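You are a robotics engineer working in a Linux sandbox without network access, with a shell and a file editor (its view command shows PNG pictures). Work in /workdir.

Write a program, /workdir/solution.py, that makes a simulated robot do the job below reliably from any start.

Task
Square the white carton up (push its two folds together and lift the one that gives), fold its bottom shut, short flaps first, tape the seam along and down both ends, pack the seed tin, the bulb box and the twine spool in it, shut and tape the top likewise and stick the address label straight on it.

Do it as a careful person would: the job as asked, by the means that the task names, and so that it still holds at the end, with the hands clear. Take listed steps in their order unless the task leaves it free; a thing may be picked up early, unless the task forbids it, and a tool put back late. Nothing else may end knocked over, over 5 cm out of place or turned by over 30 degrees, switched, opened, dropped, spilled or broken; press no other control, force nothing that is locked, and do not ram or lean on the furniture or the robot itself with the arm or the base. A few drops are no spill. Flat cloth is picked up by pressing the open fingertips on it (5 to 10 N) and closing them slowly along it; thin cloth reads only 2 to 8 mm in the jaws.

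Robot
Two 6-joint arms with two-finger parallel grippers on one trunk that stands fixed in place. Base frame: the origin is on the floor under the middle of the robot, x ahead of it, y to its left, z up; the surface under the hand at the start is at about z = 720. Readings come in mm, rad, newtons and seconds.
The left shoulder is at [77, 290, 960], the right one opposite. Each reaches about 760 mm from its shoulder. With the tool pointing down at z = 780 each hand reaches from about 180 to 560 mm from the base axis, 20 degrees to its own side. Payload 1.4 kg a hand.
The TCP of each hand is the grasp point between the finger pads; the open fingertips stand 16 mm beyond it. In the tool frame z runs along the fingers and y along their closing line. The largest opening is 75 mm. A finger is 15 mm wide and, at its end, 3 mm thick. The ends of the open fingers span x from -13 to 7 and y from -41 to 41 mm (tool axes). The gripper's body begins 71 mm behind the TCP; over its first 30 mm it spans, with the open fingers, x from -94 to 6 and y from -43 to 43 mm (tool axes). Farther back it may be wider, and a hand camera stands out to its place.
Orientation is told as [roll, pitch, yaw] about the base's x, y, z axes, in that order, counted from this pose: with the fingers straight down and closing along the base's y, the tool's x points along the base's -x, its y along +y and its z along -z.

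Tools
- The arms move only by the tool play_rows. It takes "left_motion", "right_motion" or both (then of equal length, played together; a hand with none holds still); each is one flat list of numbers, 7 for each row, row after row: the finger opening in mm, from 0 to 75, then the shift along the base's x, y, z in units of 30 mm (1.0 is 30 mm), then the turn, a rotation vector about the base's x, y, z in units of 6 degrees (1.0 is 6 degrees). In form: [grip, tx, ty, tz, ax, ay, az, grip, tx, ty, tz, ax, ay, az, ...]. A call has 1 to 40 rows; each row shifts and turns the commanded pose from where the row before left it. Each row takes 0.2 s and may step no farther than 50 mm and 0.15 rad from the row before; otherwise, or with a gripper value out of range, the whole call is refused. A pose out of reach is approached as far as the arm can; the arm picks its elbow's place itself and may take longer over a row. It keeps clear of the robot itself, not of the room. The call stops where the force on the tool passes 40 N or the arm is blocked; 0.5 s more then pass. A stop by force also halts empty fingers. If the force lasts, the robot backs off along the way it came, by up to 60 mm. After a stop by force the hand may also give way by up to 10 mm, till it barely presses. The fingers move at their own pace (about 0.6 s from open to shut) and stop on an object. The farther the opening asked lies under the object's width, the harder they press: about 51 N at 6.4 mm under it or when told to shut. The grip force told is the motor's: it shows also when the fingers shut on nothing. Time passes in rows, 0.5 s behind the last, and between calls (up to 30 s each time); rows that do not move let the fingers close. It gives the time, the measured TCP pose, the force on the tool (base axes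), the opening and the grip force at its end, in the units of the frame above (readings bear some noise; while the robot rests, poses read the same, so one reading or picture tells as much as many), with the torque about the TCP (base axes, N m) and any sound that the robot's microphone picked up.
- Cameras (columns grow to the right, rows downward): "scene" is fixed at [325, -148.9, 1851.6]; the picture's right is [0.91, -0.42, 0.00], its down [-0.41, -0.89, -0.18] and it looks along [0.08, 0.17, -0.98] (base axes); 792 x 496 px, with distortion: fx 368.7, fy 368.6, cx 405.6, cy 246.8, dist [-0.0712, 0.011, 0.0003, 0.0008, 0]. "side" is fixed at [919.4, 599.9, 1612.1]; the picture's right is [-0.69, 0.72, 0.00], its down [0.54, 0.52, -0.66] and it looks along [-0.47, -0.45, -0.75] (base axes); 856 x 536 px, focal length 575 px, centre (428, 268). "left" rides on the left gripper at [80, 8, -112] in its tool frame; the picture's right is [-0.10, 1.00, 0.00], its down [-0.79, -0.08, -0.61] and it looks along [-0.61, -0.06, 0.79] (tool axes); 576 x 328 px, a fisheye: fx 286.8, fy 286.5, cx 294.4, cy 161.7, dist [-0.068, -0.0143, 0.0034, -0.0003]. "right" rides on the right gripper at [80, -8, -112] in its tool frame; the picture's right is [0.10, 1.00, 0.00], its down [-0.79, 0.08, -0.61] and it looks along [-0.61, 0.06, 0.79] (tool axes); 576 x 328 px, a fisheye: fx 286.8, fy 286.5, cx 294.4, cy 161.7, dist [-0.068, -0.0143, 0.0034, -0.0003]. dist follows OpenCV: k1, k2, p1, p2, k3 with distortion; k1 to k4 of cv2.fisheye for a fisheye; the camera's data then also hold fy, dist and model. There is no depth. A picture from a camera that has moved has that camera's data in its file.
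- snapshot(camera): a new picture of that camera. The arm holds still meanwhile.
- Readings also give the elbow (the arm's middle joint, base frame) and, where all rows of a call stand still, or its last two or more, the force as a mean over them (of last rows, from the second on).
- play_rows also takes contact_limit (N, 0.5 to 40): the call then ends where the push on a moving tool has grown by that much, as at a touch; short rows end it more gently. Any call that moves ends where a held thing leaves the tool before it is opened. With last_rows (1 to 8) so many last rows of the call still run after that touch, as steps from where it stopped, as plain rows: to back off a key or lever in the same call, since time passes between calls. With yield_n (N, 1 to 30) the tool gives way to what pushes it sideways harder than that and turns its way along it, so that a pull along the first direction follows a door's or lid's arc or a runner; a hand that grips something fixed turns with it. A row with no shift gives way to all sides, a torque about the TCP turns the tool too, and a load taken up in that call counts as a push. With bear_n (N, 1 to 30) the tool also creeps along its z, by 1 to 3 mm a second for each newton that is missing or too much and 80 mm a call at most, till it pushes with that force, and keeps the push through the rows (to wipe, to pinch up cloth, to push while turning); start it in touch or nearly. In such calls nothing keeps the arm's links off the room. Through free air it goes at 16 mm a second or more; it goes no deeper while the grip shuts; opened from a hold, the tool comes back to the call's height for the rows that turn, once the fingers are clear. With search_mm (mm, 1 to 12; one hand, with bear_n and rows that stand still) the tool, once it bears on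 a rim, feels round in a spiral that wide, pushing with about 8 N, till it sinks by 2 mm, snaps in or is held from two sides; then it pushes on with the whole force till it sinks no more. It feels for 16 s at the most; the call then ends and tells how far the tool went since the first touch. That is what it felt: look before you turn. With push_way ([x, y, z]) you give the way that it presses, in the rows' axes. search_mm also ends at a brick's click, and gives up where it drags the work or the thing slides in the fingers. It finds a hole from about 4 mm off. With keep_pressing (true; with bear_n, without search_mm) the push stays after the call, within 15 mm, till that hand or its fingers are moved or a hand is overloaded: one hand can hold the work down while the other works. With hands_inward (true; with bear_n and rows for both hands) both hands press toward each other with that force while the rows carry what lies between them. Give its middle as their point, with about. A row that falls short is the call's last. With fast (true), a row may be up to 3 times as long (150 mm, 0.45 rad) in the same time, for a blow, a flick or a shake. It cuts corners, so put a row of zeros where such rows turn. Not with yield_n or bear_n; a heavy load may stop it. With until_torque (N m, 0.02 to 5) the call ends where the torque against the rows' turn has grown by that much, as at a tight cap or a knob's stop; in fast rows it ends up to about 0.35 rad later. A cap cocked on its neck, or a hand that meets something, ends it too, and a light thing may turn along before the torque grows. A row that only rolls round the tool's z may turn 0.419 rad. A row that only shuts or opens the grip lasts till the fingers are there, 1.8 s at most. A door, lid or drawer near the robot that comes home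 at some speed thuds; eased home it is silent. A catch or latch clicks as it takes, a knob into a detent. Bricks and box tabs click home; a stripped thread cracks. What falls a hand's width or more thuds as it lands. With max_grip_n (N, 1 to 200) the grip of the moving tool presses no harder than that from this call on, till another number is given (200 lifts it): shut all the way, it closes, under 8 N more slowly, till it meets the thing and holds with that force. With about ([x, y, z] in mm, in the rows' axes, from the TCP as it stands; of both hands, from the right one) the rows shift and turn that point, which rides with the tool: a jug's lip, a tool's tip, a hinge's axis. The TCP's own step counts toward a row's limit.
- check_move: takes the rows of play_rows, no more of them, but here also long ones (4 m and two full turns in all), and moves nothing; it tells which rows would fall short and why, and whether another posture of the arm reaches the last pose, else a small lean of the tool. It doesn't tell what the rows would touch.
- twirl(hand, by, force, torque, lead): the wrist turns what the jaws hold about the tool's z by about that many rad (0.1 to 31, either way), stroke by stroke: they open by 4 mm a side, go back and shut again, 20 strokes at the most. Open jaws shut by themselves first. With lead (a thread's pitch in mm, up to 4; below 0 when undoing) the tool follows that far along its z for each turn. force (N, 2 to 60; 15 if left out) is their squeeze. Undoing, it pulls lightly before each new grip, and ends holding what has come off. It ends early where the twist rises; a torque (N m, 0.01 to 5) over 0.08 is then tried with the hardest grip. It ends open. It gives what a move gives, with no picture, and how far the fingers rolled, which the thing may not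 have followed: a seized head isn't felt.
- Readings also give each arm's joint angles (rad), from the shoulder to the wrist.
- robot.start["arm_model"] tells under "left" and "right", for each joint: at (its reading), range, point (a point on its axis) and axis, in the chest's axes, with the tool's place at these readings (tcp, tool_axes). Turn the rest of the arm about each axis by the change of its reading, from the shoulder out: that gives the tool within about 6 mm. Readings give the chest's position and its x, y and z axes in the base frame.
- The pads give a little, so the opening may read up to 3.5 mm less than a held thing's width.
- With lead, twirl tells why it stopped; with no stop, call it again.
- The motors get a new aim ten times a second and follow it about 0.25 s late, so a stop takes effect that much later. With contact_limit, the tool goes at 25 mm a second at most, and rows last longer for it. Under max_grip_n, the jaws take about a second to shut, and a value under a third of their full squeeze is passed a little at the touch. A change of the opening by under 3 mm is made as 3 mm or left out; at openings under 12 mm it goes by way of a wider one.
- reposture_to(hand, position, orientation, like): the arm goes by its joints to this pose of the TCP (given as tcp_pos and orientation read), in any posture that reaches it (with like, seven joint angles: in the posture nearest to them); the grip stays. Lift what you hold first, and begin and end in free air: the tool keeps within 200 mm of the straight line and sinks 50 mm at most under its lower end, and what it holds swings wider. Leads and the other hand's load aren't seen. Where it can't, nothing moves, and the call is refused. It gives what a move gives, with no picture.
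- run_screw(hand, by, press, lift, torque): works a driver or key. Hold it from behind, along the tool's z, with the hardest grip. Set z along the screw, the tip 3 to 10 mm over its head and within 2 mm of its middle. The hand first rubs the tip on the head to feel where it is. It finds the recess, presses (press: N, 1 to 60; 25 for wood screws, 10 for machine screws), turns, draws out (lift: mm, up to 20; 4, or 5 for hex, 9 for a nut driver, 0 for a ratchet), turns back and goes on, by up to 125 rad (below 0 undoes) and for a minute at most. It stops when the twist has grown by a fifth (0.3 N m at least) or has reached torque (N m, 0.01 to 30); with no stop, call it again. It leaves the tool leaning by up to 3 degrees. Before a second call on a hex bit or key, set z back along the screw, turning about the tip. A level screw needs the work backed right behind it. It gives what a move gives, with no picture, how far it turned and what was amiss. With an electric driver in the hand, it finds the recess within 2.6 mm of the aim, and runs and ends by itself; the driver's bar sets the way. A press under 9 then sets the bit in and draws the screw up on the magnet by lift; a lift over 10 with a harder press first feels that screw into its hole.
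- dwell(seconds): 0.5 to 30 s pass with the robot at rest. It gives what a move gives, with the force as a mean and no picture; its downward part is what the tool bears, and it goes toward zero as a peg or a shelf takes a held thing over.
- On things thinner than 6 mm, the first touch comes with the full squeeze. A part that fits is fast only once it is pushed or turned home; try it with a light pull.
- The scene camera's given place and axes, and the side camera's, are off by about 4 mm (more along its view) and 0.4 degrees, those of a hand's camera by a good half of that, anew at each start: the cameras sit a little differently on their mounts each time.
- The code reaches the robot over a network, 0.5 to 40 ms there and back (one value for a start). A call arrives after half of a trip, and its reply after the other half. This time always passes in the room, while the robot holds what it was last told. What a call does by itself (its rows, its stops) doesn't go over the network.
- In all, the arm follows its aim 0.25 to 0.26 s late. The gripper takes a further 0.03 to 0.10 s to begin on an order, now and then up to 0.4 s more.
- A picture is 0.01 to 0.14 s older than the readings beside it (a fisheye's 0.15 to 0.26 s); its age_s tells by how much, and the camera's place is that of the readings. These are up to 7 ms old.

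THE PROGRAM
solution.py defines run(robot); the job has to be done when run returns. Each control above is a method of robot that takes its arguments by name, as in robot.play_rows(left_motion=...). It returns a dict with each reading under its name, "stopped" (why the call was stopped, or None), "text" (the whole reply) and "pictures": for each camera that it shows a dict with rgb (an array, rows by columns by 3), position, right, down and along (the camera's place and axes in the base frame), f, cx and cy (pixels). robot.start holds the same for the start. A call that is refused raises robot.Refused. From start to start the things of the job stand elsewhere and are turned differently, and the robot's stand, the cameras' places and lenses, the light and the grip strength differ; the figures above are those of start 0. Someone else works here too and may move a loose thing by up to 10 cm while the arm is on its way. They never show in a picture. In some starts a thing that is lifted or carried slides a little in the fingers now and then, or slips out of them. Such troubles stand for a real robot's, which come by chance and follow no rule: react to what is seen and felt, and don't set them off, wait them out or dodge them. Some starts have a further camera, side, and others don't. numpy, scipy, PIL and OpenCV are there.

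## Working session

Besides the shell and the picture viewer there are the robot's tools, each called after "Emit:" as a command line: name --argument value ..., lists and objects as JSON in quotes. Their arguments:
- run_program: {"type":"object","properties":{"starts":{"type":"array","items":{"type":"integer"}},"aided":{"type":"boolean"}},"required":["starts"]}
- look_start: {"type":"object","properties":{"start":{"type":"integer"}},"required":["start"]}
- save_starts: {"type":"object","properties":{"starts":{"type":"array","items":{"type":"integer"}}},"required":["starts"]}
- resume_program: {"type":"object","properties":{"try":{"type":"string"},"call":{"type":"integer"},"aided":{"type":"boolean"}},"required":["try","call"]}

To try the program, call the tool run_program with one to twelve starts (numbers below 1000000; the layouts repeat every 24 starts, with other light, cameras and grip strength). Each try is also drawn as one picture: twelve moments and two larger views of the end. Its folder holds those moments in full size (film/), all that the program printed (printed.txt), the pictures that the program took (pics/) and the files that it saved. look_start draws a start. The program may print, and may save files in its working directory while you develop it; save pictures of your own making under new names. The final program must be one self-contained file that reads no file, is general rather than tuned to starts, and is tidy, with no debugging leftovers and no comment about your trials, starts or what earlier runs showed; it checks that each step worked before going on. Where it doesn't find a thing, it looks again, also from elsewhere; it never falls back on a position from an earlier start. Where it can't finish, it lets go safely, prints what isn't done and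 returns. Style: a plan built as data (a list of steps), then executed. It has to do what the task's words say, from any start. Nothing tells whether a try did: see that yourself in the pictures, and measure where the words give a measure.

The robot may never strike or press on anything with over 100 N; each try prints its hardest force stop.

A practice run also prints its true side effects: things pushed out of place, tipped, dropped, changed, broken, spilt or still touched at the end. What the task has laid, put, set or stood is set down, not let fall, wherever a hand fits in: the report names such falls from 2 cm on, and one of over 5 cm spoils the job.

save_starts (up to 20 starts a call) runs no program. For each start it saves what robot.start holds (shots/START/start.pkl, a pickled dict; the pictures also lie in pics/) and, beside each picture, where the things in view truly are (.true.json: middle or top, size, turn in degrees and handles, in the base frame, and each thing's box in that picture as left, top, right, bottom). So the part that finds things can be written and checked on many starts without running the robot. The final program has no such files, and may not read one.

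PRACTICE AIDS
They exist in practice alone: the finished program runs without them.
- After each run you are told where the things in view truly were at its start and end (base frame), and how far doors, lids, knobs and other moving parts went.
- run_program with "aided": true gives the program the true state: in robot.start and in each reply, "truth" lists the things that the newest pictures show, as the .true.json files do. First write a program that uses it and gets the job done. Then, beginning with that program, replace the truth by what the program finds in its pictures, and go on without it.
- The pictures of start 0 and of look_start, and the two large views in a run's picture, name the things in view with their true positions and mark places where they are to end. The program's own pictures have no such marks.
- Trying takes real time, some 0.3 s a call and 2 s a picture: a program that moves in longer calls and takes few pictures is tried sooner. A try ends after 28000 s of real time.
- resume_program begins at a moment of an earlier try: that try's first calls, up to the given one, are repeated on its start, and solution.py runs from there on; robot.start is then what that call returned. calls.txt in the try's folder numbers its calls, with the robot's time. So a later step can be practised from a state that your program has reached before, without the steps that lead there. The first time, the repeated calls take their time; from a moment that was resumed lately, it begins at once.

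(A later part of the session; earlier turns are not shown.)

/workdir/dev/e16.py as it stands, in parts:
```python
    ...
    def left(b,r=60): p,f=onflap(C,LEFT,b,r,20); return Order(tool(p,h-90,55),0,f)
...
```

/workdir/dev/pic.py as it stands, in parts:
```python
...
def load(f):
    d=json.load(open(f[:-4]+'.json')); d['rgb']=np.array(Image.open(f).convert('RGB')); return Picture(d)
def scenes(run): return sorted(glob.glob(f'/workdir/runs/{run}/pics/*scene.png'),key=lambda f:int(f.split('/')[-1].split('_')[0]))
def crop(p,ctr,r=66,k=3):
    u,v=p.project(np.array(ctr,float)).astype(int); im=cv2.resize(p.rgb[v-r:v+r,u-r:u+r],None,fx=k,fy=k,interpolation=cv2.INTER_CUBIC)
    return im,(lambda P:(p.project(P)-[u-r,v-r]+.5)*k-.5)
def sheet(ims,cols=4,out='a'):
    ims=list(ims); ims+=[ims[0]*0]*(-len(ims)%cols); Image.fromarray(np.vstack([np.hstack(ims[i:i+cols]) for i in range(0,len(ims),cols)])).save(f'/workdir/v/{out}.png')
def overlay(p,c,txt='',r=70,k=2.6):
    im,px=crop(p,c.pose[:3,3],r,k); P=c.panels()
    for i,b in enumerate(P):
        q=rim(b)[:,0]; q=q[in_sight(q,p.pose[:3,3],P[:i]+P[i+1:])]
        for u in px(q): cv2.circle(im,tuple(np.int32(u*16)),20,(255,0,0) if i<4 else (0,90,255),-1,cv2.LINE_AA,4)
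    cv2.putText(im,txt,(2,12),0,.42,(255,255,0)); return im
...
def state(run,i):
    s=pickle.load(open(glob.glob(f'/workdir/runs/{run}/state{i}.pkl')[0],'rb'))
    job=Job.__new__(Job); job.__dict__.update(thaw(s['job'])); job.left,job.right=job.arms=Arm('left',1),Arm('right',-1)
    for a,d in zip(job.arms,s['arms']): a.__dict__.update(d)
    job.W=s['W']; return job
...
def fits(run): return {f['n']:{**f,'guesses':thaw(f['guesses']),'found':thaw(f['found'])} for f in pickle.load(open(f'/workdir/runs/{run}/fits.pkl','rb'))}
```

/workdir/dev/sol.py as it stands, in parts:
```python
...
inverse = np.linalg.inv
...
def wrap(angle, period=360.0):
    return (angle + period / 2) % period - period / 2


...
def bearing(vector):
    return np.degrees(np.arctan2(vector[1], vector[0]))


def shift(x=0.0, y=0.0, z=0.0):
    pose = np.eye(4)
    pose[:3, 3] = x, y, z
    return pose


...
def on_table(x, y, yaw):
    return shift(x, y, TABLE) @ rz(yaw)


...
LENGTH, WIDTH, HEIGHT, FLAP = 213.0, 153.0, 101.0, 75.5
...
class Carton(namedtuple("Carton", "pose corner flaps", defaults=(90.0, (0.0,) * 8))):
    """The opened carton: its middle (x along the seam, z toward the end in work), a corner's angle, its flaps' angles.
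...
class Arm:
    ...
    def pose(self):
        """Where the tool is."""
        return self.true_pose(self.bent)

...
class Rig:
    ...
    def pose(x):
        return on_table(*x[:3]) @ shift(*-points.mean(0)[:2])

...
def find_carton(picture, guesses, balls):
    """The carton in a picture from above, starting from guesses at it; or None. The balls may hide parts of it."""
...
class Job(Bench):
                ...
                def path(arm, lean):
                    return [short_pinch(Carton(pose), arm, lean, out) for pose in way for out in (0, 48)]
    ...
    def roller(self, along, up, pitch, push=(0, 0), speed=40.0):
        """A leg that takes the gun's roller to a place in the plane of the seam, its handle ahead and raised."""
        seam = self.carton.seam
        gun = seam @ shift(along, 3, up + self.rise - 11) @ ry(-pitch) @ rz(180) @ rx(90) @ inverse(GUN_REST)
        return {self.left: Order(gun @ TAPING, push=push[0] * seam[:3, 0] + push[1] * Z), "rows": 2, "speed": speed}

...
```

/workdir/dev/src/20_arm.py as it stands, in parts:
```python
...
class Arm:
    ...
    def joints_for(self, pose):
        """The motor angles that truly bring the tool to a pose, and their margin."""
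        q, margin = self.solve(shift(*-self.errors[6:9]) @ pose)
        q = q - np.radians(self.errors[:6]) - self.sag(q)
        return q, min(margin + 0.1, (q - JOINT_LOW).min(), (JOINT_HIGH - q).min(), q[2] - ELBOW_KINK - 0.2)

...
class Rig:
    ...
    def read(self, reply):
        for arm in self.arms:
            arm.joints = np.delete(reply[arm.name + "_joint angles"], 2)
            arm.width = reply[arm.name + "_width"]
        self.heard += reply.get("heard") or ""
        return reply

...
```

Emit:
run_program --starts '[120,121,122,123,124,128,129,130,131,132,133,135]'

```text
start 120: the program ran to its end; ended at 1696 s after 712 calls; force stops 0; side effects: none; picture: runs/100_start120/film.png
truly, at the start (base frame, mm): white carton middle [476.0, 57.0, 722.0], turned -87.0 degrees; seed tin middle [485.0, -249.0, 734.0], turned 23.0 degrees; white carton inside top [432.0, 54.0, 798.0], turned -87.0 degrees; bulb box middle [499.0, -374.0, 740.0], turned 75.0 degrees; twine spool middle [468.0, 494.0, 740.0], turned 86.0 degrees; address label middle [682.0, -255.0, 795.0], turned -96.0 degrees; white carton left bottom flap middle [390.0, 82.0, 728.0], turned to 0.0 degrees (shut 90.0, open 0.0); white carton front bottom flap middle [388.0, 52.0, 722.0], turned to 0.0 degrees (shut 90.0, open 0.0); white carton left wall middle [475.0, 87.0, 728.0], turned to 2.0 degrees (shut 90.0, open 0.0); white carton left top flap middle [560.0, 91.0, 728.0], turned to 0.0 degrees (shut 90.0, open 0.0); white carton front top flap middle [565.0, 61.0, 722.0], turned to 0.0 degrees (shut 90.0, open 0.0); white carton back bottom flap middle [395.0, -98.0, 731.0], turned to 0.0 degrees (shut 90.0, open 0.0); white carton back wall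 middle [484.0, -93.0, 731.0], turned to 178.0 degrees (shut 90.0, open 0.0); white carton right bottom flap middle [400.0, -127.0, 724.0], turned to -0.0 degrees (shut 90.0, open 0.0); white carton back top flap middle [572.0, -89.0, 731.0], turned to 0.0 degrees (shut 90.0, open 0.0); red tape gun middle [597.0, 334.0, 749.0], turned 7.0 degrees
truly, at the end (base frame, mm): white carton middle [562.0, -30.0, 772.0], turned -133.0 degrees; white carton inside top [506.0, 22.0, 728.0], turned -133.0 degrees; bulb box middle [570.0, 27.0, 747.0], turned 44.0 degrees; twine spool middle [493.0, -20.0, 747.0], turned 14.0 degrees; address label middle [530.0, 0.0, 825.0], turned -44.0 degrees
truly, parts that move: white carton left bottom flap turns from 90 (shut) to 0 (open) degrees: 0 at the start, -0.9 to 105.7 on the way, 89.7 at the end; white carton front bottom flap turns from 90 (shut) to 0 (open) degrees: 0 at the start, -2.4 to 90.3 on the way, 90 at the end; white carton left wall turns from 90 (shut) to 0 (open) degrees: 2 at the start, 2 to 135 on the way, 89.7 at the end; white carton left top flap turns from 90 (shut) to 0 (open) degrees: 0 at the start, -0.8 to 103.4 on the way, 89.9 at the end; white carton front top flap turns from 90 (shut) to 0 (open) degrees: 0 at the start, -0.3 to 90.3 on the way, 90.3 at the end; white carton back bottom flap turns from 90 (shut) to 0 (open) degrees: 0 at the start, -3 to 90.3 on the way, 90 at the end; white carton back wall turns from 90 (shut) to 0 (open) degrees: 178 at the start, 45 to 178 on the way, 90.3 at the end; white carton right bottom flap turns from 90 (shut) to 0 (open) degrees: -0 at the start, -0.9 to 104.4 on the way, 89.7 at the end
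Trying to make room beside the seed tin: the seed tin is not in the fingers.
Trying to tape the bottom: stopped in row 8 (left hand): the held thing left the tool; the commanded pose is now the measured one.
Trying to tape the top: no tape comes off the gun.
The carton is packed, taped and labelled.

start 121: the program ran to its end; ended at 992 s after 446 calls; force stops 0; side effects: none; picture: runs/100_start121/film.png
truly, at the start (base frame, mm): white carton middle [498.0, 91.0, 722.0], turned -101.0 degrees; seed tin middle [368.0, -335.0, 734.0], turned -170.0 degrees; white carton inside top [454.0, 100.0, 798.0], turned -101.0 degrees; bulb box middle [335.0, -456.0, 740.0], turned -159.0 degrees; twine spool middle [312.0, 447.0, 740.0], turned -155.0 degrees; address label middle [505.0, -320.0, 795.0], turned -90.0 degrees; red tape gun middle [464.0, 304.0, 749.0], turned 10.0 degrees; label feeder middle [531.0, -320.0, 757.0], turned -90.0 degrees; white carton left bottom flap middle [420.0, 137.0, 728.0], turned to 0.0 degrees (shut 90.0, open 0.0)
truly, at the end (base frame, mm): seed tin middle [368.0, -335.0, 734.0], turned -170.0 degrees; white carton inside top [511.0, 1.0, 891.0], turned -138.0 degrees; bulb box middle [335.0, -456.0, 740.0], turned -159.0 degrees; twine spool middle [312.0, 447.0, 740.0], turned -155.0 degrees; address label middle [505.0, -320.0, 795.0], turned -90.0 degrees; red tape gun middle [486.0, 451.0, 749.0], turned -38.0 degrees
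truly, parts that move: white carton left bottom flap turns from 90 (shut) to 0 (open) degrees: 0 at the start, -0.1 to 114.5 on the way, 89.9 at the end; white carton left wall turns from 90 (shut) to 0 (open) degrees: 2 at the start, 2 to 135 on the way, 89.5 at the end; white carton front bottom flap turns from 90 (shut) to 0 (open) degrees: 0 at the start, -4.1 to 90.3 on the way, 90.2 at the end; white carton left top flap turns from 90 (shut) to 0 (open) degrees: 0 at the start, 0 to 0 on the way, 0 at the end; white carton front top flap turns from 90 (shut) to 0 (open) degrees: 0 at the start, -0.1 to 10.2 on the way, 1.1 at the end; white carton back wall turns from 90 (shut) to 0 (open) degrees: 178 at the start, 45 to 178 on the way, 90.5 at the end; white carton back bottom flap turns from 90 (shut) to 0 (open) degrees: 0 at the start, -5.7 to 90.3 on the way, 90.2 at the end; white carton back top flap turns from 90 (shut) to 0 (open) degrees: 0 at the start, -0.6 to 3.5 on the way, 0.8 at the end
Trying to tape the bottom: the left hand cannot reach [729. 195. 999.].
Trying to tape the bottom: the left hand cannot reach [ 639. -148. 1033.].
Trying to tape the bottom: the right hand cannot reach [877.  -6. 975.].
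Trying to tape the bottom: the right hand cannot reach [879. -12. 975.].
Trying to tape the bottom: the right hand cannot reach [879. -12. 975.].
Trying to tape the bottom: the right hand cannot reach [879. -12. 975.].
Not done: tape the bottom; line the carton up; turn it over; pack the seed tin; pack the bulb box; pack the twine spool; crease the short top flaps; fold the short top flaps; tuck the short top flaps in; fold the long top flaps; tape the top; put the tape gun back; stick the label on

start 122: the program ran to its end; ended at 1692 s after 713 calls; force stops 0; side effects: none; picture: runs/100_start122/film.png
truly, at the start (base frame, mm): seed tin middle [529.0, -301.0, 734.0], turned 159.0 degrees; white carton inside top [451.0, 83.0, 798.0], turned -78.0 degrees; bulb box middle [563.0, -451.0, 740.0], turned -104.0 degrees; twine spool middle [387.0, 560.0, 740.0], turned 30.0 degrees; address label middle [658.0, -243.0, 795.0], turned -115.0 degrees; white carton left bottom flap middle [405.0, 104.0, 728.0], turned to 0.0 degrees (shut 90.0, open 0.0); white carton front bottom flap middle [408.0, 74.0, 722.0], turned to 0.0 degrees (shut 90.0, open 0.0); white carton left wall middle [488.0, 122.0, 728.0], turned to 2.0 degrees (shut 90.0, open 0.0); white carton back bottom flap middle [440.0, -73.0, 731.0], turned to 0.0 degrees (shut 90.0, open 0.0); white carton back wall middle [527.0, -54.0, 731.0], turned to 178.0 degrees (shut 90.0, open 0.0); white carton left top flap middle [571.0, 140.0, 728.0], turned to 0.0 degrees (shut 90.0, open 0.0); white carton front top flap middle [581.0, 112.0, 722.0], turned to 0.0 degrees (shut 90.0, open 0.0); white carton back top flap middle [614.0, -35.0, 731.0], turned to 0.0 degrees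 (shut 90.0, open 0.0); label feeder middle [681.0, -254.0, 757.0], turned -115.0 degrees; red tape gun middle [575.0, 375.0, 749.0], turned 7.0 degrees
truly, at the end (base frame, mm): white carton middle [554.0, -33.0, 772.0], turned -134.0 degrees; seed tin middle [501.0, 78.0, 741.0], turned -134.0 degrees; white carton inside top [499.0, 21.0, 728.0], turned -134.0 degrees; bulb box middle [555.0, 22.0, 747.0], turned -135.0 degrees; twine spool middle [475.0, -17.0, 747.0], turned -50.0 degrees; address label middle [523.0, -4.0, 825.0], turned -47.0 degrees
truly, parts that move: white carton left bottom flap turns from 90 (shut) to 0 (open) degrees: 0 at the start, -0.4 to 119.7 on the way, 89.7 at the end; white carton front bottom flap turns from 90 (shut) to 0 (open) degrees: 0 at the start, -4.4 to 90.3 on the way, 90 at the end; white carton left wall turns from 90 (shut) to 0 (open) degrees: 2 at the start, 2 to 135 on the way, 89.6 at the end; white carton back bottom flap turns from 90 (shut) to 0 (open) degrees: 0 at the start, -7.3 to 90.3 on the way, 90 at the end; white carton back wall turns from 90 (shut) to 0 (open) degrees: 178 at the start, 45 to 178 on the way, 90.4 at the end; white carton left top flap turns from 90 (shut) to 0 (open) degrees: 0 at the start, -0.5 to 108.3 on the way, 89.9 at the end; white carton front top flap turns from 90 (shut) to 0 (open) degrees: 0 at the start, 0 to 90.3 on the way, 90.2 at the end; white carton back top flap turns from 90 (shut) to 0 (open) degrees: 0 at the start, -4.4 to 90.3 on the way, 90.3 at the end
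Trying to tape the bottom: the left hand cannot reach [739. 202. 997.].
Trying to pack the seed tin: a finger came down on the seed tin.
Trying to pack the twine spool: the twine spool could not be taken.
The carton is packed, taped and labelled.

start 123: the program ran to its end; ended at 1613 s after 664 calls; force stops 0; side effects: none; picture: runs/100_start123/film.png
truly, at the start (base frame, mm): seed tin middle [460.0, -340.0, 734.0], turned 32.0 degrees; white carton inside top [474.0, 19.0, 798.0], turned -97.0 degrees; bulb box middle [483.0, -466.0, 740.0], turned -84.0 degrees; twine spool middle [425.0, 387.0, 740.0], turned -47.0 degrees; address label middle [655.0, -378.0, 795.0], turned -118.0 degrees
truly, at the end (base frame, mm): white carton middle [547.0, -32.0, 772.0], turned -132.0 degrees; seed tin middle [485.0, 75.0, 741.0], turned 49.0 degrees; white carton inside top [490.0, 19.0, 728.0], turned -132.0 degrees; bulb box middle [552.0, 22.0, 747.0], turned -134.0 degrees; twine spool middle [482.0, -24.0, 747.0], turned -31.0 degrees; address label middle [512.0, 3.0, 825.0], turned -42.0 degrees
truly, parts that move: white carton left wall turns from 90 (shut) to 0 (open) degrees: 2 at the start, 2 to 135 on the way, 89.6 at the end; white carton left bottom flap turns from 90 (shut) to 0 (open) degrees: 0 at the start, -0.6 to 115.8 on the way, 89.7 at the end; white carton left top flap turns from 90 (shut) to 0 (open) degrees: 0 at the start, -0.8 to 106.5 on the way, 89.9 at the end; white carton front bottom flap turns from 90 (shut) to 0 (open) degrees: 0 at the start, -5 to 90.3 on the way, 90 at the end; white carton front top flap turns from 90 (shut) to 0 (open) degrees: 0 at the start, -2 to 90.3 on the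 way, 90.2 at the end; white carton back wall turns from 90 (shut) to 0 (open) degrees: 178 at the start, 45 to 178 on the way, 90.4 at the end; white carton back bottom flap turns from 90 (shut) to 0 (open) degrees: 0 at the start, -6 to 90.3 on the way, 90 at the end; white carton back top flap turns from 90 (shut) to 0 (open) degrees: 0 at the start, -12.7 to 90.3 on the way, 90.2 at the end
Trying to pack the bulb box: stopped in row 6 (right hand): the held thing left the tool; the commanded pose is now the measured one.
Trying to pack the twine spool: the twine spool is not in the fingers.
The carton is packed, taped and labelled.

start 124: the program ran to its end; ended at 1679 s after 684 calls; force stops 0; side effects: none; picture: runs/100_start124/film.png
truly, at the start (base frame, mm): white carton middle [464.0, 109.0, 722.0], turned -79.0 degrees; seed tin middle [451.0, -280.0, 734.0], turned 61.0 degrees; white carton inside top [420.0, 101.0, 798.0], turned -79.0 degrees; bulb box middle [578.0, -450.0, 740.0], turned 148.0 degrees; twine spool middle [512.0, 491.0, 740.0], turned 147.0 degrees; address label middle [551.0, -254.0, 795.0], turned -90.0 degrees; white carton left bottom flap middle [375.0, 123.0, 728.0], turned to 0.0 degrees (shut 90.0, open 0.0); white carton front bottom flap middle [377.0, 93.0, 722.0], turned to 0.0 degrees (shut 90.0, open 0.0); white carton left wall middle [459.0, 139.0, 728.0], turned to 2.0 degrees (shut 90.0, open 0.0); white carton back bottom flap middle [404.0, -55.0, 731.0], turned to 0.0 degrees (shut 90.0, open 0.0); white carton right bottom flap middle [414.0, -84.0, 724.0], turned to -0.0 degrees (shut 90.0, open 0.0); white carton back wall middle [492.0, -38.0, 731.0], turned to 178.0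 degrees (shut 90.0, open 0.0); white carton left top flap middle [542.0, 154.0, 728.0], turned to 0.0 degrees (shut 90.0, open 0.0); white carton front top flap middle [551.0, 125.0, 722.0], turned to 0.0 degrees (shut 90.0, open 0.0); white carton back top flap middle [579.0, -22.0, 731.0], turned to 0.0 degrees (shut 90.0, open 0.0)
truly, at the end (base frame, mm): white carton middle [545.0, 21.0, 772.0], turned -126.0 degrees; seed tin middle [476.0, 121.0, 741.0], turned 54.0 degrees; white carton inside top [483.0, 66.0, 728.0], turned -126.0 degrees; bulb box middle [544.0, 74.0, 747.0], turned -127.0 degrees; twine spool middle [474.0, 15.0, 747.0], turned 179.0 degrees; address label middle [506.0, 48.0, 825.0], turned -36.0 degrees
truly, parts that move: white carton left bottom flap turns from 90 (shut) to 0 (open) degrees: 0 at the start, -1.1 to 110.4 on the way, 89.7 at the end; white carton front bottom flap turns from 90 (shut) to 0 (open) degrees: 0 at the start, -2.2 to 90.3 on the way, 90 at the end; white carton left wall turns from 90 (shut) to 0 (open) degrees: 2 at the start, 2 to 135 on the way, 89.7 at the end; white carton back bottom flap turns from 90 (shut) to 0 (open) degrees: 0 at the start, -2.3 to 90.3 on the way, 90 at the end; white carton right bottom flap turns from 90 (shut) to 0 (open) degrees: -0 at the start, -0.8 to 108.8 on the way, 89.7 at the end; white carton back wall turns from 90 (shut) to 0 (open) degrees: 178 at the start, 45 to 178 on the way, 90.3 at the end; white carton left top flap turns from 90 (shut) to 0 (open) degrees: 0 at the start, -1 to 106.6 on the way, 89.9 at the end; white carton front top flap turns from 90 (shut) to 0 (open) degrees: 0 at the start, -2.6 to 90.3 on the way, 90.2 at the end
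Trying to tape the top: the tape gun has slid in the fingers.
The carton is packed, taped and labelled.

start 128: the program ran to its end; ended at 1896 s after 789 calls; force stops 0; side effects: none; picture: runs/100_start128/film.png
truly, at the start (base frame, mm): seed tin middle [451.0, -278.0, 734.0], turned 120.0 degrees; white carton inside top [460.0, 89.0, 798.0], turned -85.0 degrees; bulb box middle [532.0, -479.0, 740.0], turned 95.0 degrees; twine spool middle [502.0, 512.0, 740.0], turned -156.0 degrees; address label middle [565.0, -285.0, 795.0], turned -101.0 degrees; white carton left bottom flap middle [418.0, 116.0, 728.0], turned to 0.0 degrees (shut 90.0, open 0.0); white carton front bottom flap middle [416.0, 86.0, 722.0], turned to 0.0 degrees (shut 90.0, open 0.0); white carton left wall middle [502.0, 123.0, 728.0], turned to 2.0 degrees (shut 90.0, open 0.0); white carton back bottom flap middle [429.0, -64.0, 731.0], turned to 0.0 degrees (shut 90.0, open 0.0); white carton right bottom flap middle [436.0, -94.0, 724.0], turned to -0.0 degrees (shut 90.0, open 0.0); white carton left top flap middle [587.0, 130.0, 728.0], turned to 0.0 degrees (shut 90.0, open 0.0); white carton back wall middle [518.0, -56.0, 731.0], turned to 178.0 degrees (shut 90.0, open 0.0); white carton front top flap middle [593.0, 101.0, 722.0], turned to 0.0 degrees (shut 90.0, open 0.0); white carton back top flap middle [606.0, -49.0, 731.0], turned to 0.0 degrees (shut 90.0, open 0.0); label feeder middle [591.0, -290.0, 757.0], turned -101.0 degrees
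truly, at the end (base frame, mm): seed tin middle [491.0, 86.0, 741.0], turned -134.0 degrees; white carton inside top [490.0, 29.0, 728.0], turned -134.0 degrees; bulb box middle [548.0, 24.0, 747.0], turned -137.0 degrees; twine spool middle [473.0, -37.0, 753.0], turned 135.0 degrees; address label middle [511.0, 7.0, 825.0], turned -46.0 degrees
truly, parts that move: white carton left bottom flap turns from 90 (shut) to 0 (open) degrees: 0 at the start, -0.2 to 113.2 on the way, 89.7 at the end; white carton front bottom flap turns from 90 (shut) to 0 (open) degrees: 0 at the start, -5.1 to 90.3 on the way, 90 at the end; white carton left wall turns from 90 (shut) to 0 (open) degrees: 2 at the start, 2 to 135 on the way, 89.6 at the end; white carton back bottom flap turns from 90 (shut) to 0 (open) degrees: 0 at the start, -6.1 to 90.3 on the way, 90 at the end; white carton right bottom flap turns from 90 (shut) to 0 (open) degrees: -0 at the start, -1 to 120.3 on the way, 89.7 at the end; white carton left top flap turns from 90 (shut) to 0 (open) degrees: 0 at the start, -0.7 to 109.8 on the way, 89.9 at the end; white carton back wall turns from 90 (shut) to 0 (open) degrees: 178 at the start, 45 to 178 on the way, 90.4 at the end; white carton front top flap turns from 90 (shut) to 0 (open) degrees: 0 at the start, -2.1 to 90.3 on the way, 90.3 at the end
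Trying to lay the tape gun ready: stopped in row 9 (left hand): the held thing left the tool; the commanded pose is now the measured one.
Trying to tape the bottom: the tape gun has slid in the fingers.
Trying to tape the bottom: the tape has gaps.
The carton is packed, taped and labelled.

start 129: the program ran to its end; ended at 1718 s after 726 calls; force stops 0; side effects: none; picture: runs/100_start129/film.png
truly, at the start (base frame, mm): white carton middle [463.0, 48.0, 722.0], turned -80.0 degrees; seed tin middle [467.0, -377.0, 734.0], turned -94.0 degrees; white carton inside top [419.0, 40.0, 798.0], turned -80.0 degrees; bulb box middle [556.0, -482.0, 740.0], turned -179.0 degrees; twine spool middle [499.0, 547.0, 740.0], turned 79.0 degrees; address label middle [635.0, -251.0, 795.0], turned -99.0 degrees; red tape gun middle [598.0, 292.0, 749.0], turned 7.0 degrees
truly, at the end (base frame, mm): seed tin middle [506.0, 68.0, 741.0], turned -134.0 degrees; white carton inside top [505.0, 11.0, 728.0], turned -133.0 degrees; bulb box middle [567.0, 13.0, 747.0], turned -136.0 degrees; twine spool middle [488.0, -31.0, 747.0], turned -14.0 degrees; address label middle [526.0, -9.0, 825.0], turned -44.0 degrees
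truly, parts that move: white carton left top flap turns from 90 (shut) to 0 (open) degrees: 0 at the start, -0.5 to 107.5 on the way, 89.9 at the end; white carton left wall turns from 90 (shut) to 0 (open) degrees: 2 at the start, 2 to 135 on the way, 89.6 at the end; white carton front top flap turns from 90 (shut) to 0 (open) degrees: 0 at the start, -2 to 90.3 on the way, 90.2 at the end; white carton left bottom flap turns from 90 (shut) to 0 (open) degrees: 0 at the start, -0.1 to 115.4 on the way, 89.7 at the end; white carton front bottom flap turns from 90 (shut) to 0 (open) degrees: 0 at the start, -5.3 to 90.3 on the way, 90 at the end; white carton back wall turns from 90 (shut) to 0 (open) degrees: 178 at the start, 45 to 178 on the way, 90.4 at the end; white carton back top flap turns from 90 (shut) to 0 (open) degrees: 0 at the start, -12.5 to 90.3 on the way, 90.2 at the end; white carton back bottom flap turns from 90 (shut) to 0 (open) degrees: 0 at the start, -5.1 to 90.3 on the way, 90 at the end
Trying to tape the bottom: the tape has gaps.
Trying to pack the twine spool: stopped in row 6 (left hand): the held thing left the tool; the commanded pose is now the measured one.
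The carton is packed, taped and labelled.

start 130: the program ran to its end; ended at 1595 s after 634 calls; force stops 0; side effects: none; picture: runs/100_start130/film.png
truly, at the start (base frame, mm): white carton middle [455.0, 11.0, 722.0], turned 9.0 degrees; seed tin middle [441.0, -344.0, 734.0], turned -172.0 degrees; white carton inside top [461.0, -33.0, 798.0], turned 9.0 degrees; bulb box middle [530.0, -476.0, 740.0], turned 168.0 degrees; twine spool middle [412.0, 457.0, 740.0], turned -125.0 degrees; address label middle [489.0, -203.0, 795.0], turned -99.0 degrees; white carton left top flap middle [412.0, 91.0, 728.0], turned to 0.0 degrees (shut 90.0, open 0.0); white carton left wall middle [425.0, 7.0, 728.0], turned to 2.0 degrees (shut 90.0, open 0.0); white carton front top flap middle [442.0, 99.0, 722.0], turned to 0.0 degrees (shut 90.0, open 0.0); white carton left bottom flap middle [438.0, -77.0, 728.0], turned to 0.0 degrees (shut 90.0, open 0.0); label feeder middle [515.0, -207.0, 757.0], turned -99.0 degrees; white carton front bottom flap middle [468.0, -77.0, 722.0], turned to 0.0 degrees (shut 90.0, open 0.0); white carton back top flap middle [590.0, 121.0, 731.0], turned to 0.0 degrees (shut 90.0, open 0.0); white carton back wall middle [603.0, 33.0, 731.0], turned to 178.0 degrees (shut 90.0, open 0.0); red tape gun middle [542.0, 273.0, 749.0], turned 18.0 degrees; white carton back bottom flap middle [616.0, -55.0, 731.0], turned to 0.0 degrees (shut 90.0, open 0.0)
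truly, at the end (base frame, mm): seed tin middle [478.0, 160.0, 741.0], turned -120.0 degrees; white carton inside top [490.0, 99.0, 728.0], turned -119.0 degrees; bulb box middle [547.0, 116.0, 747.0], turned -120.0 degrees; twine spool middle [488.0, 54.0, 747.0], turned -127.0 degrees; address label middle [518.0, 87.0, 825.0], turned -28.0 degrees
truly, parts that move: white carton left top flap turns from 90 (shut) to 0 (open) degrees: 0 at the start, -1.5 to 108 on the way, 89.9 at the end; white carton left wall turns from 90 (shut) to 0 (open) degrees: 2 at the start, 2 to 135 on the way, 89.7 at the end; white carton front top flap turns from 90 (shut) to 0 (open) degrees: 0 at the start, -0.5 to 90.3 on the way, 90.3 at the end; white carton left bottom flap turns from 90 (shut) to 0 (open) degrees: 0 at the start, -1.1 to 113.7 on the way, 89.7 at the end; white carton front bottom flap turns from 90 (shut) to 0 (open) degrees: 0 at the start, -5.6 to 90.3 on the way, 90 at the end; white carton back top flap turns from 90 (shut) to 0 (open) degrees: 0 at the start, -4.7 to 90.3 on the way, 90.3 at the end; white carton back wall turns from 90 (shut) to 0 (open) degrees: 178 at the start, 45 to 178 on the way, 90.3 at the end; white carton back bottom flap turns from 90 (shut) to 0 (open) degrees: 0 at the start, -7.7 to 90.3 on the way, 90 at the end
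The carton is packed, taped and labelled.

start 131: the program ran to its end; ended at 1554 s after 629 calls; force stops 0; side effects: none; picture: runs/100_start131/film.png
truly, at the start (base frame, mm): seed tin middle [407.0, -241.0, 734.0], turned 67.0 degrees; white carton inside top [458.0, 109.0, 799.0], turned -99.0 degrees; bulb box middle [490.0, -412.0, 740.0], turned -3.0 degrees; twine spool middle [489.0, 561.0, 740.0], turned 123.0 degrees; address label middle [598.0, -231.0, 795.0], turned -58.0 degrees; white carton left bottom flap middle [423.0, 145.0, 728.0], turned to 0.0 degrees (shut 90.0, open 0.0); white carton front bottom flap middle [415.0, 116.0, 722.0], turned to 0.0 degrees (shut 90.0, open 0.0); white carton left wall middle [507.0, 131.0, 728.0], turned to 2.0 degrees (shut 90.0, open 0.0); white carton back bottom flap middle [391.0, -32.0, 731.0], turned to 0.0 degrees (shut 90.0, open 0.0); white carton left top flap middle [591.0, 118.0, 728.0], turned to 0.0 degrees (shut 90.0, open 0.0); white carton right bottom flap middle [390.0, -63.0, 724.0], turned to -0.0 degrees (shut 90.0, open 0.0); white carton back wall middle [479.0, -46.0, 731.0], turned to 178.0 degrees (shut 90.0, open 0.0); white carton front top flap middle [590.0, 88.0, 722.0], turned to 0.0 degrees (shut 90.0, open 0.0); white carton right wall middle [474.0, -76.0, 724.0], turned to 2.0 degrees (shut 90.0, open 0.0); red tape gun middle [565.0, 354.0, 749.0], turned 17.0 degrees; white carton back top flap middle [566.0, -60.0, 731.0], turned to 0.0 degrees (shut 90.0, open 0.0)
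truly, at the end (base frame, mm): seed tin middle [489.0, 70.0, 741.0], turned 47.0 degrees; white carton inside top [488.0, 13.0, 728.0], turned -134.0 degrees; bulb box middle [549.0, 18.0, 747.0], turned 47.0 degrees; twine spool middle [469.0, -29.0, 747.0], turned 41.0 degrees; address label middle [505.0, -2.0, 825.0], turned -44.0 degrees
truly, parts that move: white carton left bottom flap turns from 90 (shut) to 0 (open) degrees: 0 at the start, -0.9 to 110.1 on the way, 89.7 at the end; white carton front bottom flap turns from 90 (shut) to 0 (open) degrees: 0 at the start, -2.8 to 90.3 on the way, 90 at the end; white carton left wall turns from 90 (shut) to 0 (open) degrees: 2 at the start, 2 to 135 on the way, 89.7 at the end; white carton back bottom flap turns from 90 (shut) to 0 (open) degrees: 0 at the start, -3.2 to 90.3 on the way, 90 at the end; white carton left top flap turns from 90 (shut) to 0 (open) degrees: 0 at the start, -0.6 to 105.6 on the way, 89.9 at the end; white carton right bottom flap turns from 90 (shut) to 0 (open) degrees: -0 at the start, -0.7 to 113.1 on the way, 89.7 at the end; white carton back wall turns from 90 (shut) to 0 (open) degrees: 178 at the start, 45 to 178 on the way, 90.3 at the end; white carton front top flap turns from 90 (shut) to 0 (open) degrees: 0 at the start, -0.1 to 90.3 on the way, 90.2 at the end
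Trying to make room beside the seed tin: the seed tin is not in the fingers.
The carton is packed, taped and labelled.

start 132: the program ran to its end; ended at 1544 s after 631 calls; force stops 0; side effects: none; picture: runs/100_start132/film.png
truly, at the start (base frame, mm): white carton middle [451.0, 19.0, 722.0], turned -93.0 degrees; seed tin middle [394.0, -359.0, 734.0], turned -97.0 degrees; white carton inside top [406.0, 21.0, 798.0], turned -93.0 degrees; bulb box middle [353.0, -528.0, 740.0], turned -63.0 degrees; twine spool middle [355.0, 427.0, 740.0], turned 58.0 degrees; address label middle [557.0, -312.0, 795.0], turned -61.0 degrees; red tape gun middle [495.0, 256.0, 749.0], turned -3.0 degrees
truly, at the end (base frame, mm): white carton middle [538.0, -43.0, 772.0], turned -134.0 degrees; seed tin middle [484.0, 69.0, 741.0], turned -132.0 degrees; white carton inside top [482.0, 10.0, 728.0], turned -134.0 degrees; bulb box middle [542.0, 8.0, 747.0], turned 44.0 degrees; twine spool middle [466.0, -36.0, 747.0], turned 109.0 degrees; address label middle [499.0, -7.0, 825.0], turned -44.0 degrees
truly, parts that move: white carton left wall turns from 90 (shut) to 0 (open) degrees: 2 at the start, 2 to 135 on the way, 89.5 at the end; white carton left top flap turns from 90 (shut) to 0 (open) degrees: 0 at the start, -0.8 to 105.1 on the way, 89.9 at the end; white carton left bottom flap turns from 90 (shut) to 0 (open) degrees: 0 at the start, -0.4 to 113.2 on the way, 89.7 at the end; white carton front top flap turns from 90 (shut) to 0 (open) degrees: 0 at the start, -1.1 to 90.3 on the way, 90.2 at the end; white carton front bottom flap turns from 90 (shut) to 0 (open) degrees: 0 at the start, -3.6 to 90.3 on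 the way, 90 at the end; white carton back wall turns from 90 (shut) to 0 (open) degrees: 178 at the start, 45 to 178 on the way, 90.5 at the end; white carton back top flap turns from 90 (shut) to 0 (open) degrees: 0 at the start, -12.7 to 90.3 on the way, 90.2 at the end; white carton back bottom flap turns from 90 (shut) to 0 (open) degrees: 0 at the start, -4.3 to 90.3 on the way, 90 at the end
The carton is packed, taped and labelled.

start 133: the program ran to its end; ended at 1502 s after 595 calls; force stops 0; side effects: none; picture: runs/100_start133/film.png
truly, at the start (base frame, mm): white carton middle [403.0, 1.0, 722.0], turned -91.0 degrees; seed tin middle [359.0, -512.0, 734.0], turned -133.0 degrees; white carton inside top [358.0, 2.0, 798.0], turned -91.0 degrees; bulb box middle [345.0, -626.0, 740.0], turned 168.0 degrees; twine spool middle [380.0, 401.0, 740.0], turned 134.0 degrees; address label middle [553.0, -380.0, 795.0], turned -79.0 degrees; red tape gun middle [442.0, 210.0, 749.0], turned 9.0 degrees; white carton back bottom flap middle [310.0, -147.0, 731.0], turned to 0.0 degrees (shut 90.0, open 0.0); white carton back wall middle [399.0, -149.0, 731.0], turned to 178.0 degrees (shut 90.0, open 0.0); white carton back top flap middle [488.0, -152.0, 731.0], turned to 0.0 degrees (shut 90.0, open 0.0); label feeder middle [578.0, -375.0, 757.0], turned -79.0 degrees; white carton front bottom flap middle [314.0, 3.0, 722.0], turned to 0.0 degrees (shut 90.0, open 0.0); white carton left bottom flap middle [319.0, 33.0, 728.0], turned to 0.0 degrees (shut 90.0, open 0.0); white carton left wall middle [404.0, 31.0, 728.0], turned to 2.0 degrees (shut 90.0, open 0.0)
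truly, at the end (base frame, mm): white carton middle [542.0, -43.0, 772.0], turned -133.0 degrees; seed tin middle [484.0, 66.0, 741.0], turned -131.0 degrees; white carton inside top [485.0, 9.0, 728.0], turned -133.0 degrees; bulb box middle [542.0, 9.0, 747.0], turned -133.0 degrees; twine spool middle [466.0, -38.0, 747.0], turned 52.0 degrees; address label middle [504.0, -8.0, 825.0], turned -44.0 degrees
truly, parts that move: white carton back bottom flap turns from 90 (shut) to 0 (open) degrees: 0 at the start, -3.3 to 90.3 on the way, 90 at the end; white carton back wall turns from 90 (shut) to 0 (open) degrees: 178 at the start, 45 to 178 on the way, 90.3 at the end; white carton back top flap turns from 90 (shut) to 0 (open) degrees: 0 at the start, -12.6 to 90.3 on the way, 90.2 at the end; white carton front bottom flap turns from 90 (shut) to 0 (open) degrees: 0 at the start, -2.8 to 90.3 on the way, 90 at the end; white carton left bottom flap turns from 90 (shut) to 0 (open) degrees: 0 at the start, -0.5 to 111.1 on the way, 89.7 at the end; white carton left wall turns from 90 (shut) to 0 (open) degrees: 2 at the start, 2 to 135 on the way, 89.7 at the end; white carton left top flap turns from 90 (shut) to 0 (open) degrees: 0 at the start, -0.6 to 106.3 on the way, 90 at the end; white carton front top flap turns from 90 (shut) to 0 (open) degrees: 0 at the start, -0.9 to 90.3 on the way, 90.3 at the end
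The carton is packed, taped and labelled.

start 135: the program ran to its end; ended at 1601 s after 633 calls; force stops 0; side effects: none; picture: runs/100_start135/film.png
truly, at the start (base frame, mm): seed tin middle [386.0, -279.0, 734.0], turned -1.0 degrees; white carton inside top [460.0, 63.0, 798.0], turned -108.0 degrees; bulb box middle [480.0, -520.0, 740.0], turned -143.0 degrees; twine spool middle [379.0, 464.0, 740.0], turned -179.0 degrees; address label middle [575.0, -276.0, 795.0], turned -105.0 degrees; red tape gun middle [513.0, 306.0, 749.0], turned 8.0 degrees; label feeder middle [600.0, -282.0, 757.0], turned -105.0 degrees; white carton left bottom flap middle [431.0, 104.0, 728.0], turned to 0.0 degrees (shut 90.0, open 0.0)
truly, at the end (base frame, mm): white carton middle [540.0, -24.0, 772.0], turned -134.0 degrees; seed tin middle [484.0, 87.0, 741.0], turned 47.0 degrees; white carton inside top [484.0, 29.0, 728.0], turned -134.0 degrees; bulb box middle [542.0, 29.0, 747.0], turned -134.0 degrees; twine spool middle [465.0, -16.0, 747.0], turned -128.0 degrees; address label middle [502.0, 11.0, 825.0], turned -43.0 degrees
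truly, parts that move: white carton left bottom flap turns from 90 (shut) to 0 (open) degrees: 0 at the start, -0.7 to 109.9 on the way, 89.7 at the end; white carton left wall turns from 90 (shut) to 0 (open) degrees: 2 at the start, 2 to 135 on the way, 89.5 at the end; white carton front bottom flap turns from 90 (shut) to 0 (open) degrees: 0 at the start, -3.3 to 90.3 on the way, 90 at the end; white carton left top flap turns from 90 (shut) to 0 (open) degrees: 0 at the start, -1.2 to 105.5 on the way, 89.9 at the end; white carton front top flap turns from 90 (shut) to 0 (open) degrees: 0 at the start, -0.8 to 90.3 on the way, 90.3 at the end; white carton back bottom flap turns from 90 (shut) to 0 (open) degrees: 0 at the start, -4.3 to 90.3 on the way, 90 at the end; white carton back wall turns from 90 (shut) to 0 (open) degrees: 178 at the start, 45 to 178 on the way, 90.5 at the end; white carton right bottom flap turns from 90 (shut) to 0 (open) degrees: -0 at the start, -1.5 to 105.9 on the way, 89.8 at the end
The carton is packed, taped and labelled.
```

```bash
cd /workdir/dev; cp ../solution.py ../v/solution_run100.py; grep -n "snapshot" ../runs/100_start121/calls.txt | sed -n '30,62p' | cut -c1-60 | tr '\n' ';'; python3 - <<'EOF'
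from pic import *
fs=scenes('100_start121'); print(len(fs),[f.split('/')[-1][:3] for f in fs])
ims=[]
for f in fs[19:39]:
    im,px=crop(load(f),(540,10,850),int(load(f).focal[0]*.27),1.0); im=cv2.resize(im,(240,240)); cv2.putText(im,f.split('/')[-1][:3],(2,12),0,.45,(255,255,0)); ims.append(im)
sheet(ims,5)
EOF
```

```text
68:68 101.6 s snapshot;81:81 127.6 s snapshot;89:89 146.3 s snapshot;90:90 148.0 s snapshot;109:109 199.8 s snapshot;110:110 214.4 s snapshot;126:126 265.5 s snapshot;127:127 273.8 s snapshot;137:137 303.9 s snapshot;146:146 334.4 s snapshot;161:161 380.1 s snapshot;162:162 385.8 s snapshot;177:177 418.2 s snapshot;178:178 423.6 s snapshot;191:191 451.4 s snapshot;201:201 481.2 s snapshot;202:202 486.4 s snapshot;216:216 515.2 s snapshot;225:225 545.2 s snapshot;226:226 549.8 s snapshot;240:240 577.9 s snapshot;241:241 582.8 s snapshot;255:255 601.0 s snapshot;258:258 604.5 s snapshot;259:259 604.6 s snapshot;263:263 619.3 s snapshot;267:267 629.7 s snapshot;279:279 659.8 s snapshot;282:282 667.8 s snapshot;301:301 716.5 s snapshot;302:302 718.2 s snapshot;303:303 719.9 s snapshot;312:312 733.5 s snapshot;53 ['000', '003', '004', '005', '006', '039', '072', '073', '074', '075', '076', '077', '078', '079', '080', '097', '107', '108', '131', '132', '151', '152', '164', '174', '191', '192', '208', '209', '223', '234', '235', '250', '260', '261', '275', '276', '294', '298', '315', '338', '339', '340', '353', '356', '373', '374', '389', '401', '414', '426', '444', '456', '473']
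```

View /workdir/v/a.png

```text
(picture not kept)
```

```bash
cd /workdir/dev && cat d8.py; cat > d25.py <<'EOF'
from pic import *
import sol
fs=scenes('100_start121'); c0=Carton(on_table(511,1,42)@shift(z=HEIGHT/2+FLAP-1),90,(90,)*4+(0,)*4)
print(fits('099_start119')[357]['found'].pose[2,3],c0.pose[2,3])
of=sol.fit_carton
def ff(*a):
    r=of(*a); L.append((round(float(r[0])),*r[1].pose[:2,3].round().astype(int).tolist(),round(bearing(r[1].pose[:,0])))); return r
sol.fit_carton=ff; ims=[]
for f in fs[39:45]:
    L=[]; p=load(f); c=sol.find_carton(p,[c0],np.array([[0,0,0,1.]])); print(f[-13:],L)
    ims.append(overlay(p,c or c0,f[-13:-10],100,1.6))
sheet(ims,3)
EOF
python3 d25.py
```

```text
from pic import *
import sys
for run in sys.argv[1:]:
    out=[];E=[]
    for n,f in fits(run).items():
        t=f['truth'].get('white carton inside'); c=f['found']
        if c is None: out.append(f'{n}:None'); continue
        if t is None or c.pose[2,2]<.5: continue
        e=carry(inverse(c.pose),carry(f['W'],t['top']))[:2]; E.append(norm(e))
        if norm(e)>7: out.append(f'{n}:{e.round()} c{c.corner:.0f} {np.int32(c.flaps[:4])}')
    print(run,len(E),round(np.median(E),1),*out)
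846.0 845.0
338_scene.png [(26, 511, 9, 42), (18, 514, 6, 42), (21, 511, 1, 42), (18, 514, 6, 42), (25, 512, 6, 43), (25, 512, 7, 44)]
339_scene.png [(27, 511, 9, 42), (19, 514, 6, 42), (21, 511, 1, 42), (19, 514, 6, 42), (25, 512, 8, 43), (25, 512, 8, 44)]
340_scene.png [(27, 511, 9, 42), (19, 514, 6, 42), (21, 511, 1, 42), (19, 514, 6, 42), (25, 512, 8, 43), (25, 512, 8, 44)]
353_scene.png [(27, 511, 9, 42), (19, 514, 6, 42), (22, 511, 1, 42), (19, 514, 6, 42), (25, 512, 6, 43), (26, 512, 7, 44)]
356_scene.png [(27, 607, -15, 46), (16, 607, -12, 43), (23, 567, -48, 42), (15, 567, -48, 42), (25, 607, -12, 43), (25, 607, -12, 43)]
373_scene.png [(26, 511, 9, 42), (18, 514, 6, 42), (21, 511, 1, 42), (18, 511, 6, 42), (25, 512, 8, 43), (25, 512, 7, 43)]
```

View /workdir/v/a.png

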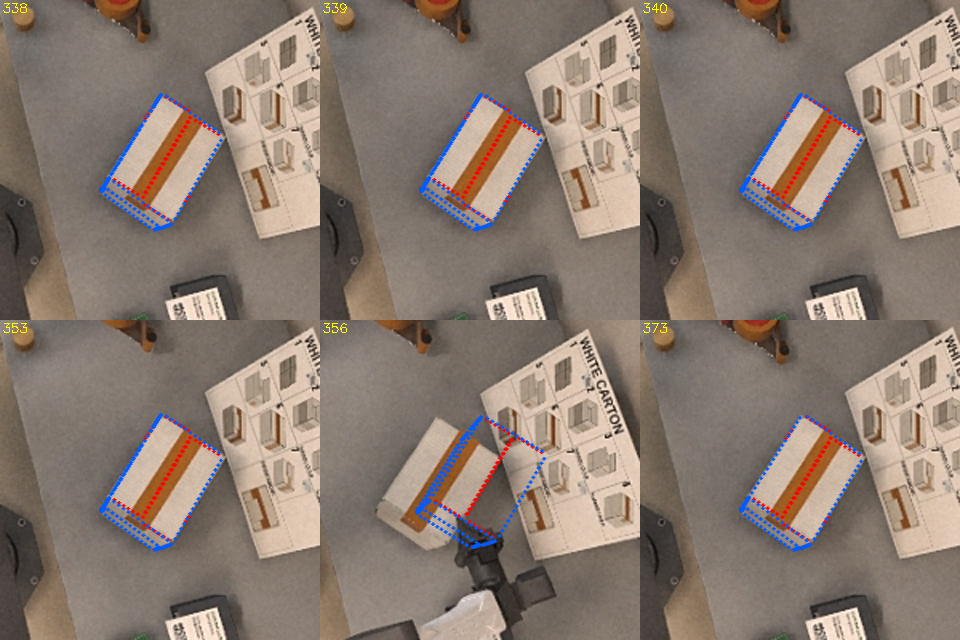

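```bash
cd /workdir/dev && sed -n '/    def solve/,/^$/p' src/20_arm.py; cat > d26.py <<'EOF'
from pic import *
import os,re
rows=[]
for r in sorted(sum((glob.glob('/workdir/runs/'+a) for a in sys.argv[1:]),[])):
    run=os.path.basename(r); log=open(r+'/log.txt').read(); st={int(b):int(a) for a,b in re.findall(r'\[(\d+) \d+s\] == (?:step|end) (\d+)',log)}
    F=fits(run)
    for s in (10,20):
        if s+3 not in st or s not in st: continue
        j=state(run,s); ns=[n for n in sorted(F) if F[n]['found']]
        pick=[max(n for n in ns if n<=st[s]+1),max(n for n in ns if n<=st[s+2])]+[n for n in ns if st[s+2]+2<n<=st[s+3]][::3]
        if len(pick)==4: rows.append([[*(inverse(j.folding)@F[n]['found'].pose)[:2,3],wrap(bearing(F[n]['found'].pose[:,0])-bearing(j.folding[:,0]))] for n in pick])
R=np.array(rows); print(len(R),'after crease, tuck, brace press, both'); print(R.mean(0)); print(R.std(0)); print(R[:,-1].min(0),R[:,-1].max(0))
EOF
python3 d26.py '097_*' '099_*'; python3 - <<'EOF'
from pic import *
j=state('099_start119',13); j.rise=4
way=[(-137,70,70),(-132,-45,75),(-117,-6,75),(-88,18,50),(17,12,45),(57,12,45),(102,12,25),(123,15,20),(123,-8,20),(117,-55,20),(117,-52,60),(157,-45,60),(157,80,55)]
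for P in ((485,20,44),(500,5,44),(512,6,43),(472,33,44),(480,30,48)):
  for z in (HEIGHT/2+FLAP,HEIGHT/2):
    j.carton=Carton(on_table(*P)@shift(z=z),90,(90,)*4+(0,)*4)
    print(P,z,[int(100*j.left.joints_for(j.roller(*w)[j.left].to)[1]) for w in way])
EOF
```

```text
    def solve(self, pose):
        """Nominal joint angles for a pose, and their margin to the limits (negative: out of reach)."""
        wrist = carry(pose, [-44, 0, -166.3]) - self.base
        yaw = bearing(wrist)
        fingers = (rz(-yaw) @ pose)[:3, 2]
        pitch = np.radians(wrap(bearing([fingers[0], -fingers[2]]) - 60) + 60)
        swing = np.arcsin(np.clip(fingers[1], -1, 1))
        out, up = norm(wrist[:2]) - 20 - 74 * np.cos(pitch), wrist[2] + 74 * np.sin(pitch)
        bend = (out ** 2 + up ** 2 - UPPER_ARM ** 2 - FOREARM ** 2) / (2 * UPPER_ARM * FOREARM)
        elbow = np.arccos(np.clip(bend, -1, 0.995))
        shoulder = np.arctan2(out, up) - np.arctan2(FOREARM * np.sin(elbow), UPPER_ARM + FOREARM * np.cos(elbow))
        rest = (rz(yaw) @ ry(np.degrees(pitch)) @ rz(np.degrees(swing))).T @ pose @ ry(-90)
        q = np.array([-self.side * np.radians(yaw), shoulder, elbow + ELBOW_KINK,
                      pitch + np.pi / 2 - shoulder - elbow - ELBOW_KINK, np.pi / 2 + self.side * swing,
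                      -self.side * np.arctan2(rest[2, 1], rest[1, 1])])
        return q, min((q - JOINT_LOW).min(), (JOINT_HIGH - q).min(), 2 * (0.98 - bend))

39 after crease, tuck, brace press, both
[[  1.5  -2.    2.3]
 [  4.6  -1.9   2.1]
 [  1.9  -6.7   0.9]
 [  6.  -10.2   1.8]]
[[5.  4.2 2.6]
 [6.3 4.3 2.6]
 [5.6 6.7 2.6]
 [6.3 8.6 2.7]]
[ -4.8 -32.3  -3.1] [23.3  4.3  7.8]
(485, 20, 44) 126.0 [110, 76, 86, 90, 74, 67, 51, 47, 47, 47, 68, 62, 59]
(485, 20, 44) 50.5 [85, 44, 62, 58, 63, 67, 51, 47, 47, 47, 62, 62, 59]
(500, 5, 44) 126.0 [118, 80, 94, 91, 77, 70, 54, 50, 50, 50, 71, 65, 58]
(500, 5, 44) 50.5 [93, 47, 64, 61, 66, 70, 54, 50, 50, 50, 66, 65, 62]
(512, 6, 43) 126.0 [120, 80, 96, 92, 74, 68, 52, 45, 48, 49, 69, 63, 42]
(512, 6, 43) 50.5 [95, 48, 65, 63, 70, 68, 52, 49, 49, 49, 69, 63, 60]
(472, 33, 44) 126.0 [104, 69, 79, 88, 71, 64, 48, 44, 44, 45, 65, 59, 56]
(472, 33, 44) 50.5 [79, 42, 61, 57, 61, 64, 48, 44, 44, 45, 59, 59, 56]
(480, 30, 48) 126.0 [109, 74, 84, 88, 79, 71, 54, 49, 49, 50, 72, 66, 62]
(480, 30, 48) 50.5 [83, 44, 62, 56, 58, 64, 54, 49, 49, 49, 56, 66, 62]
```

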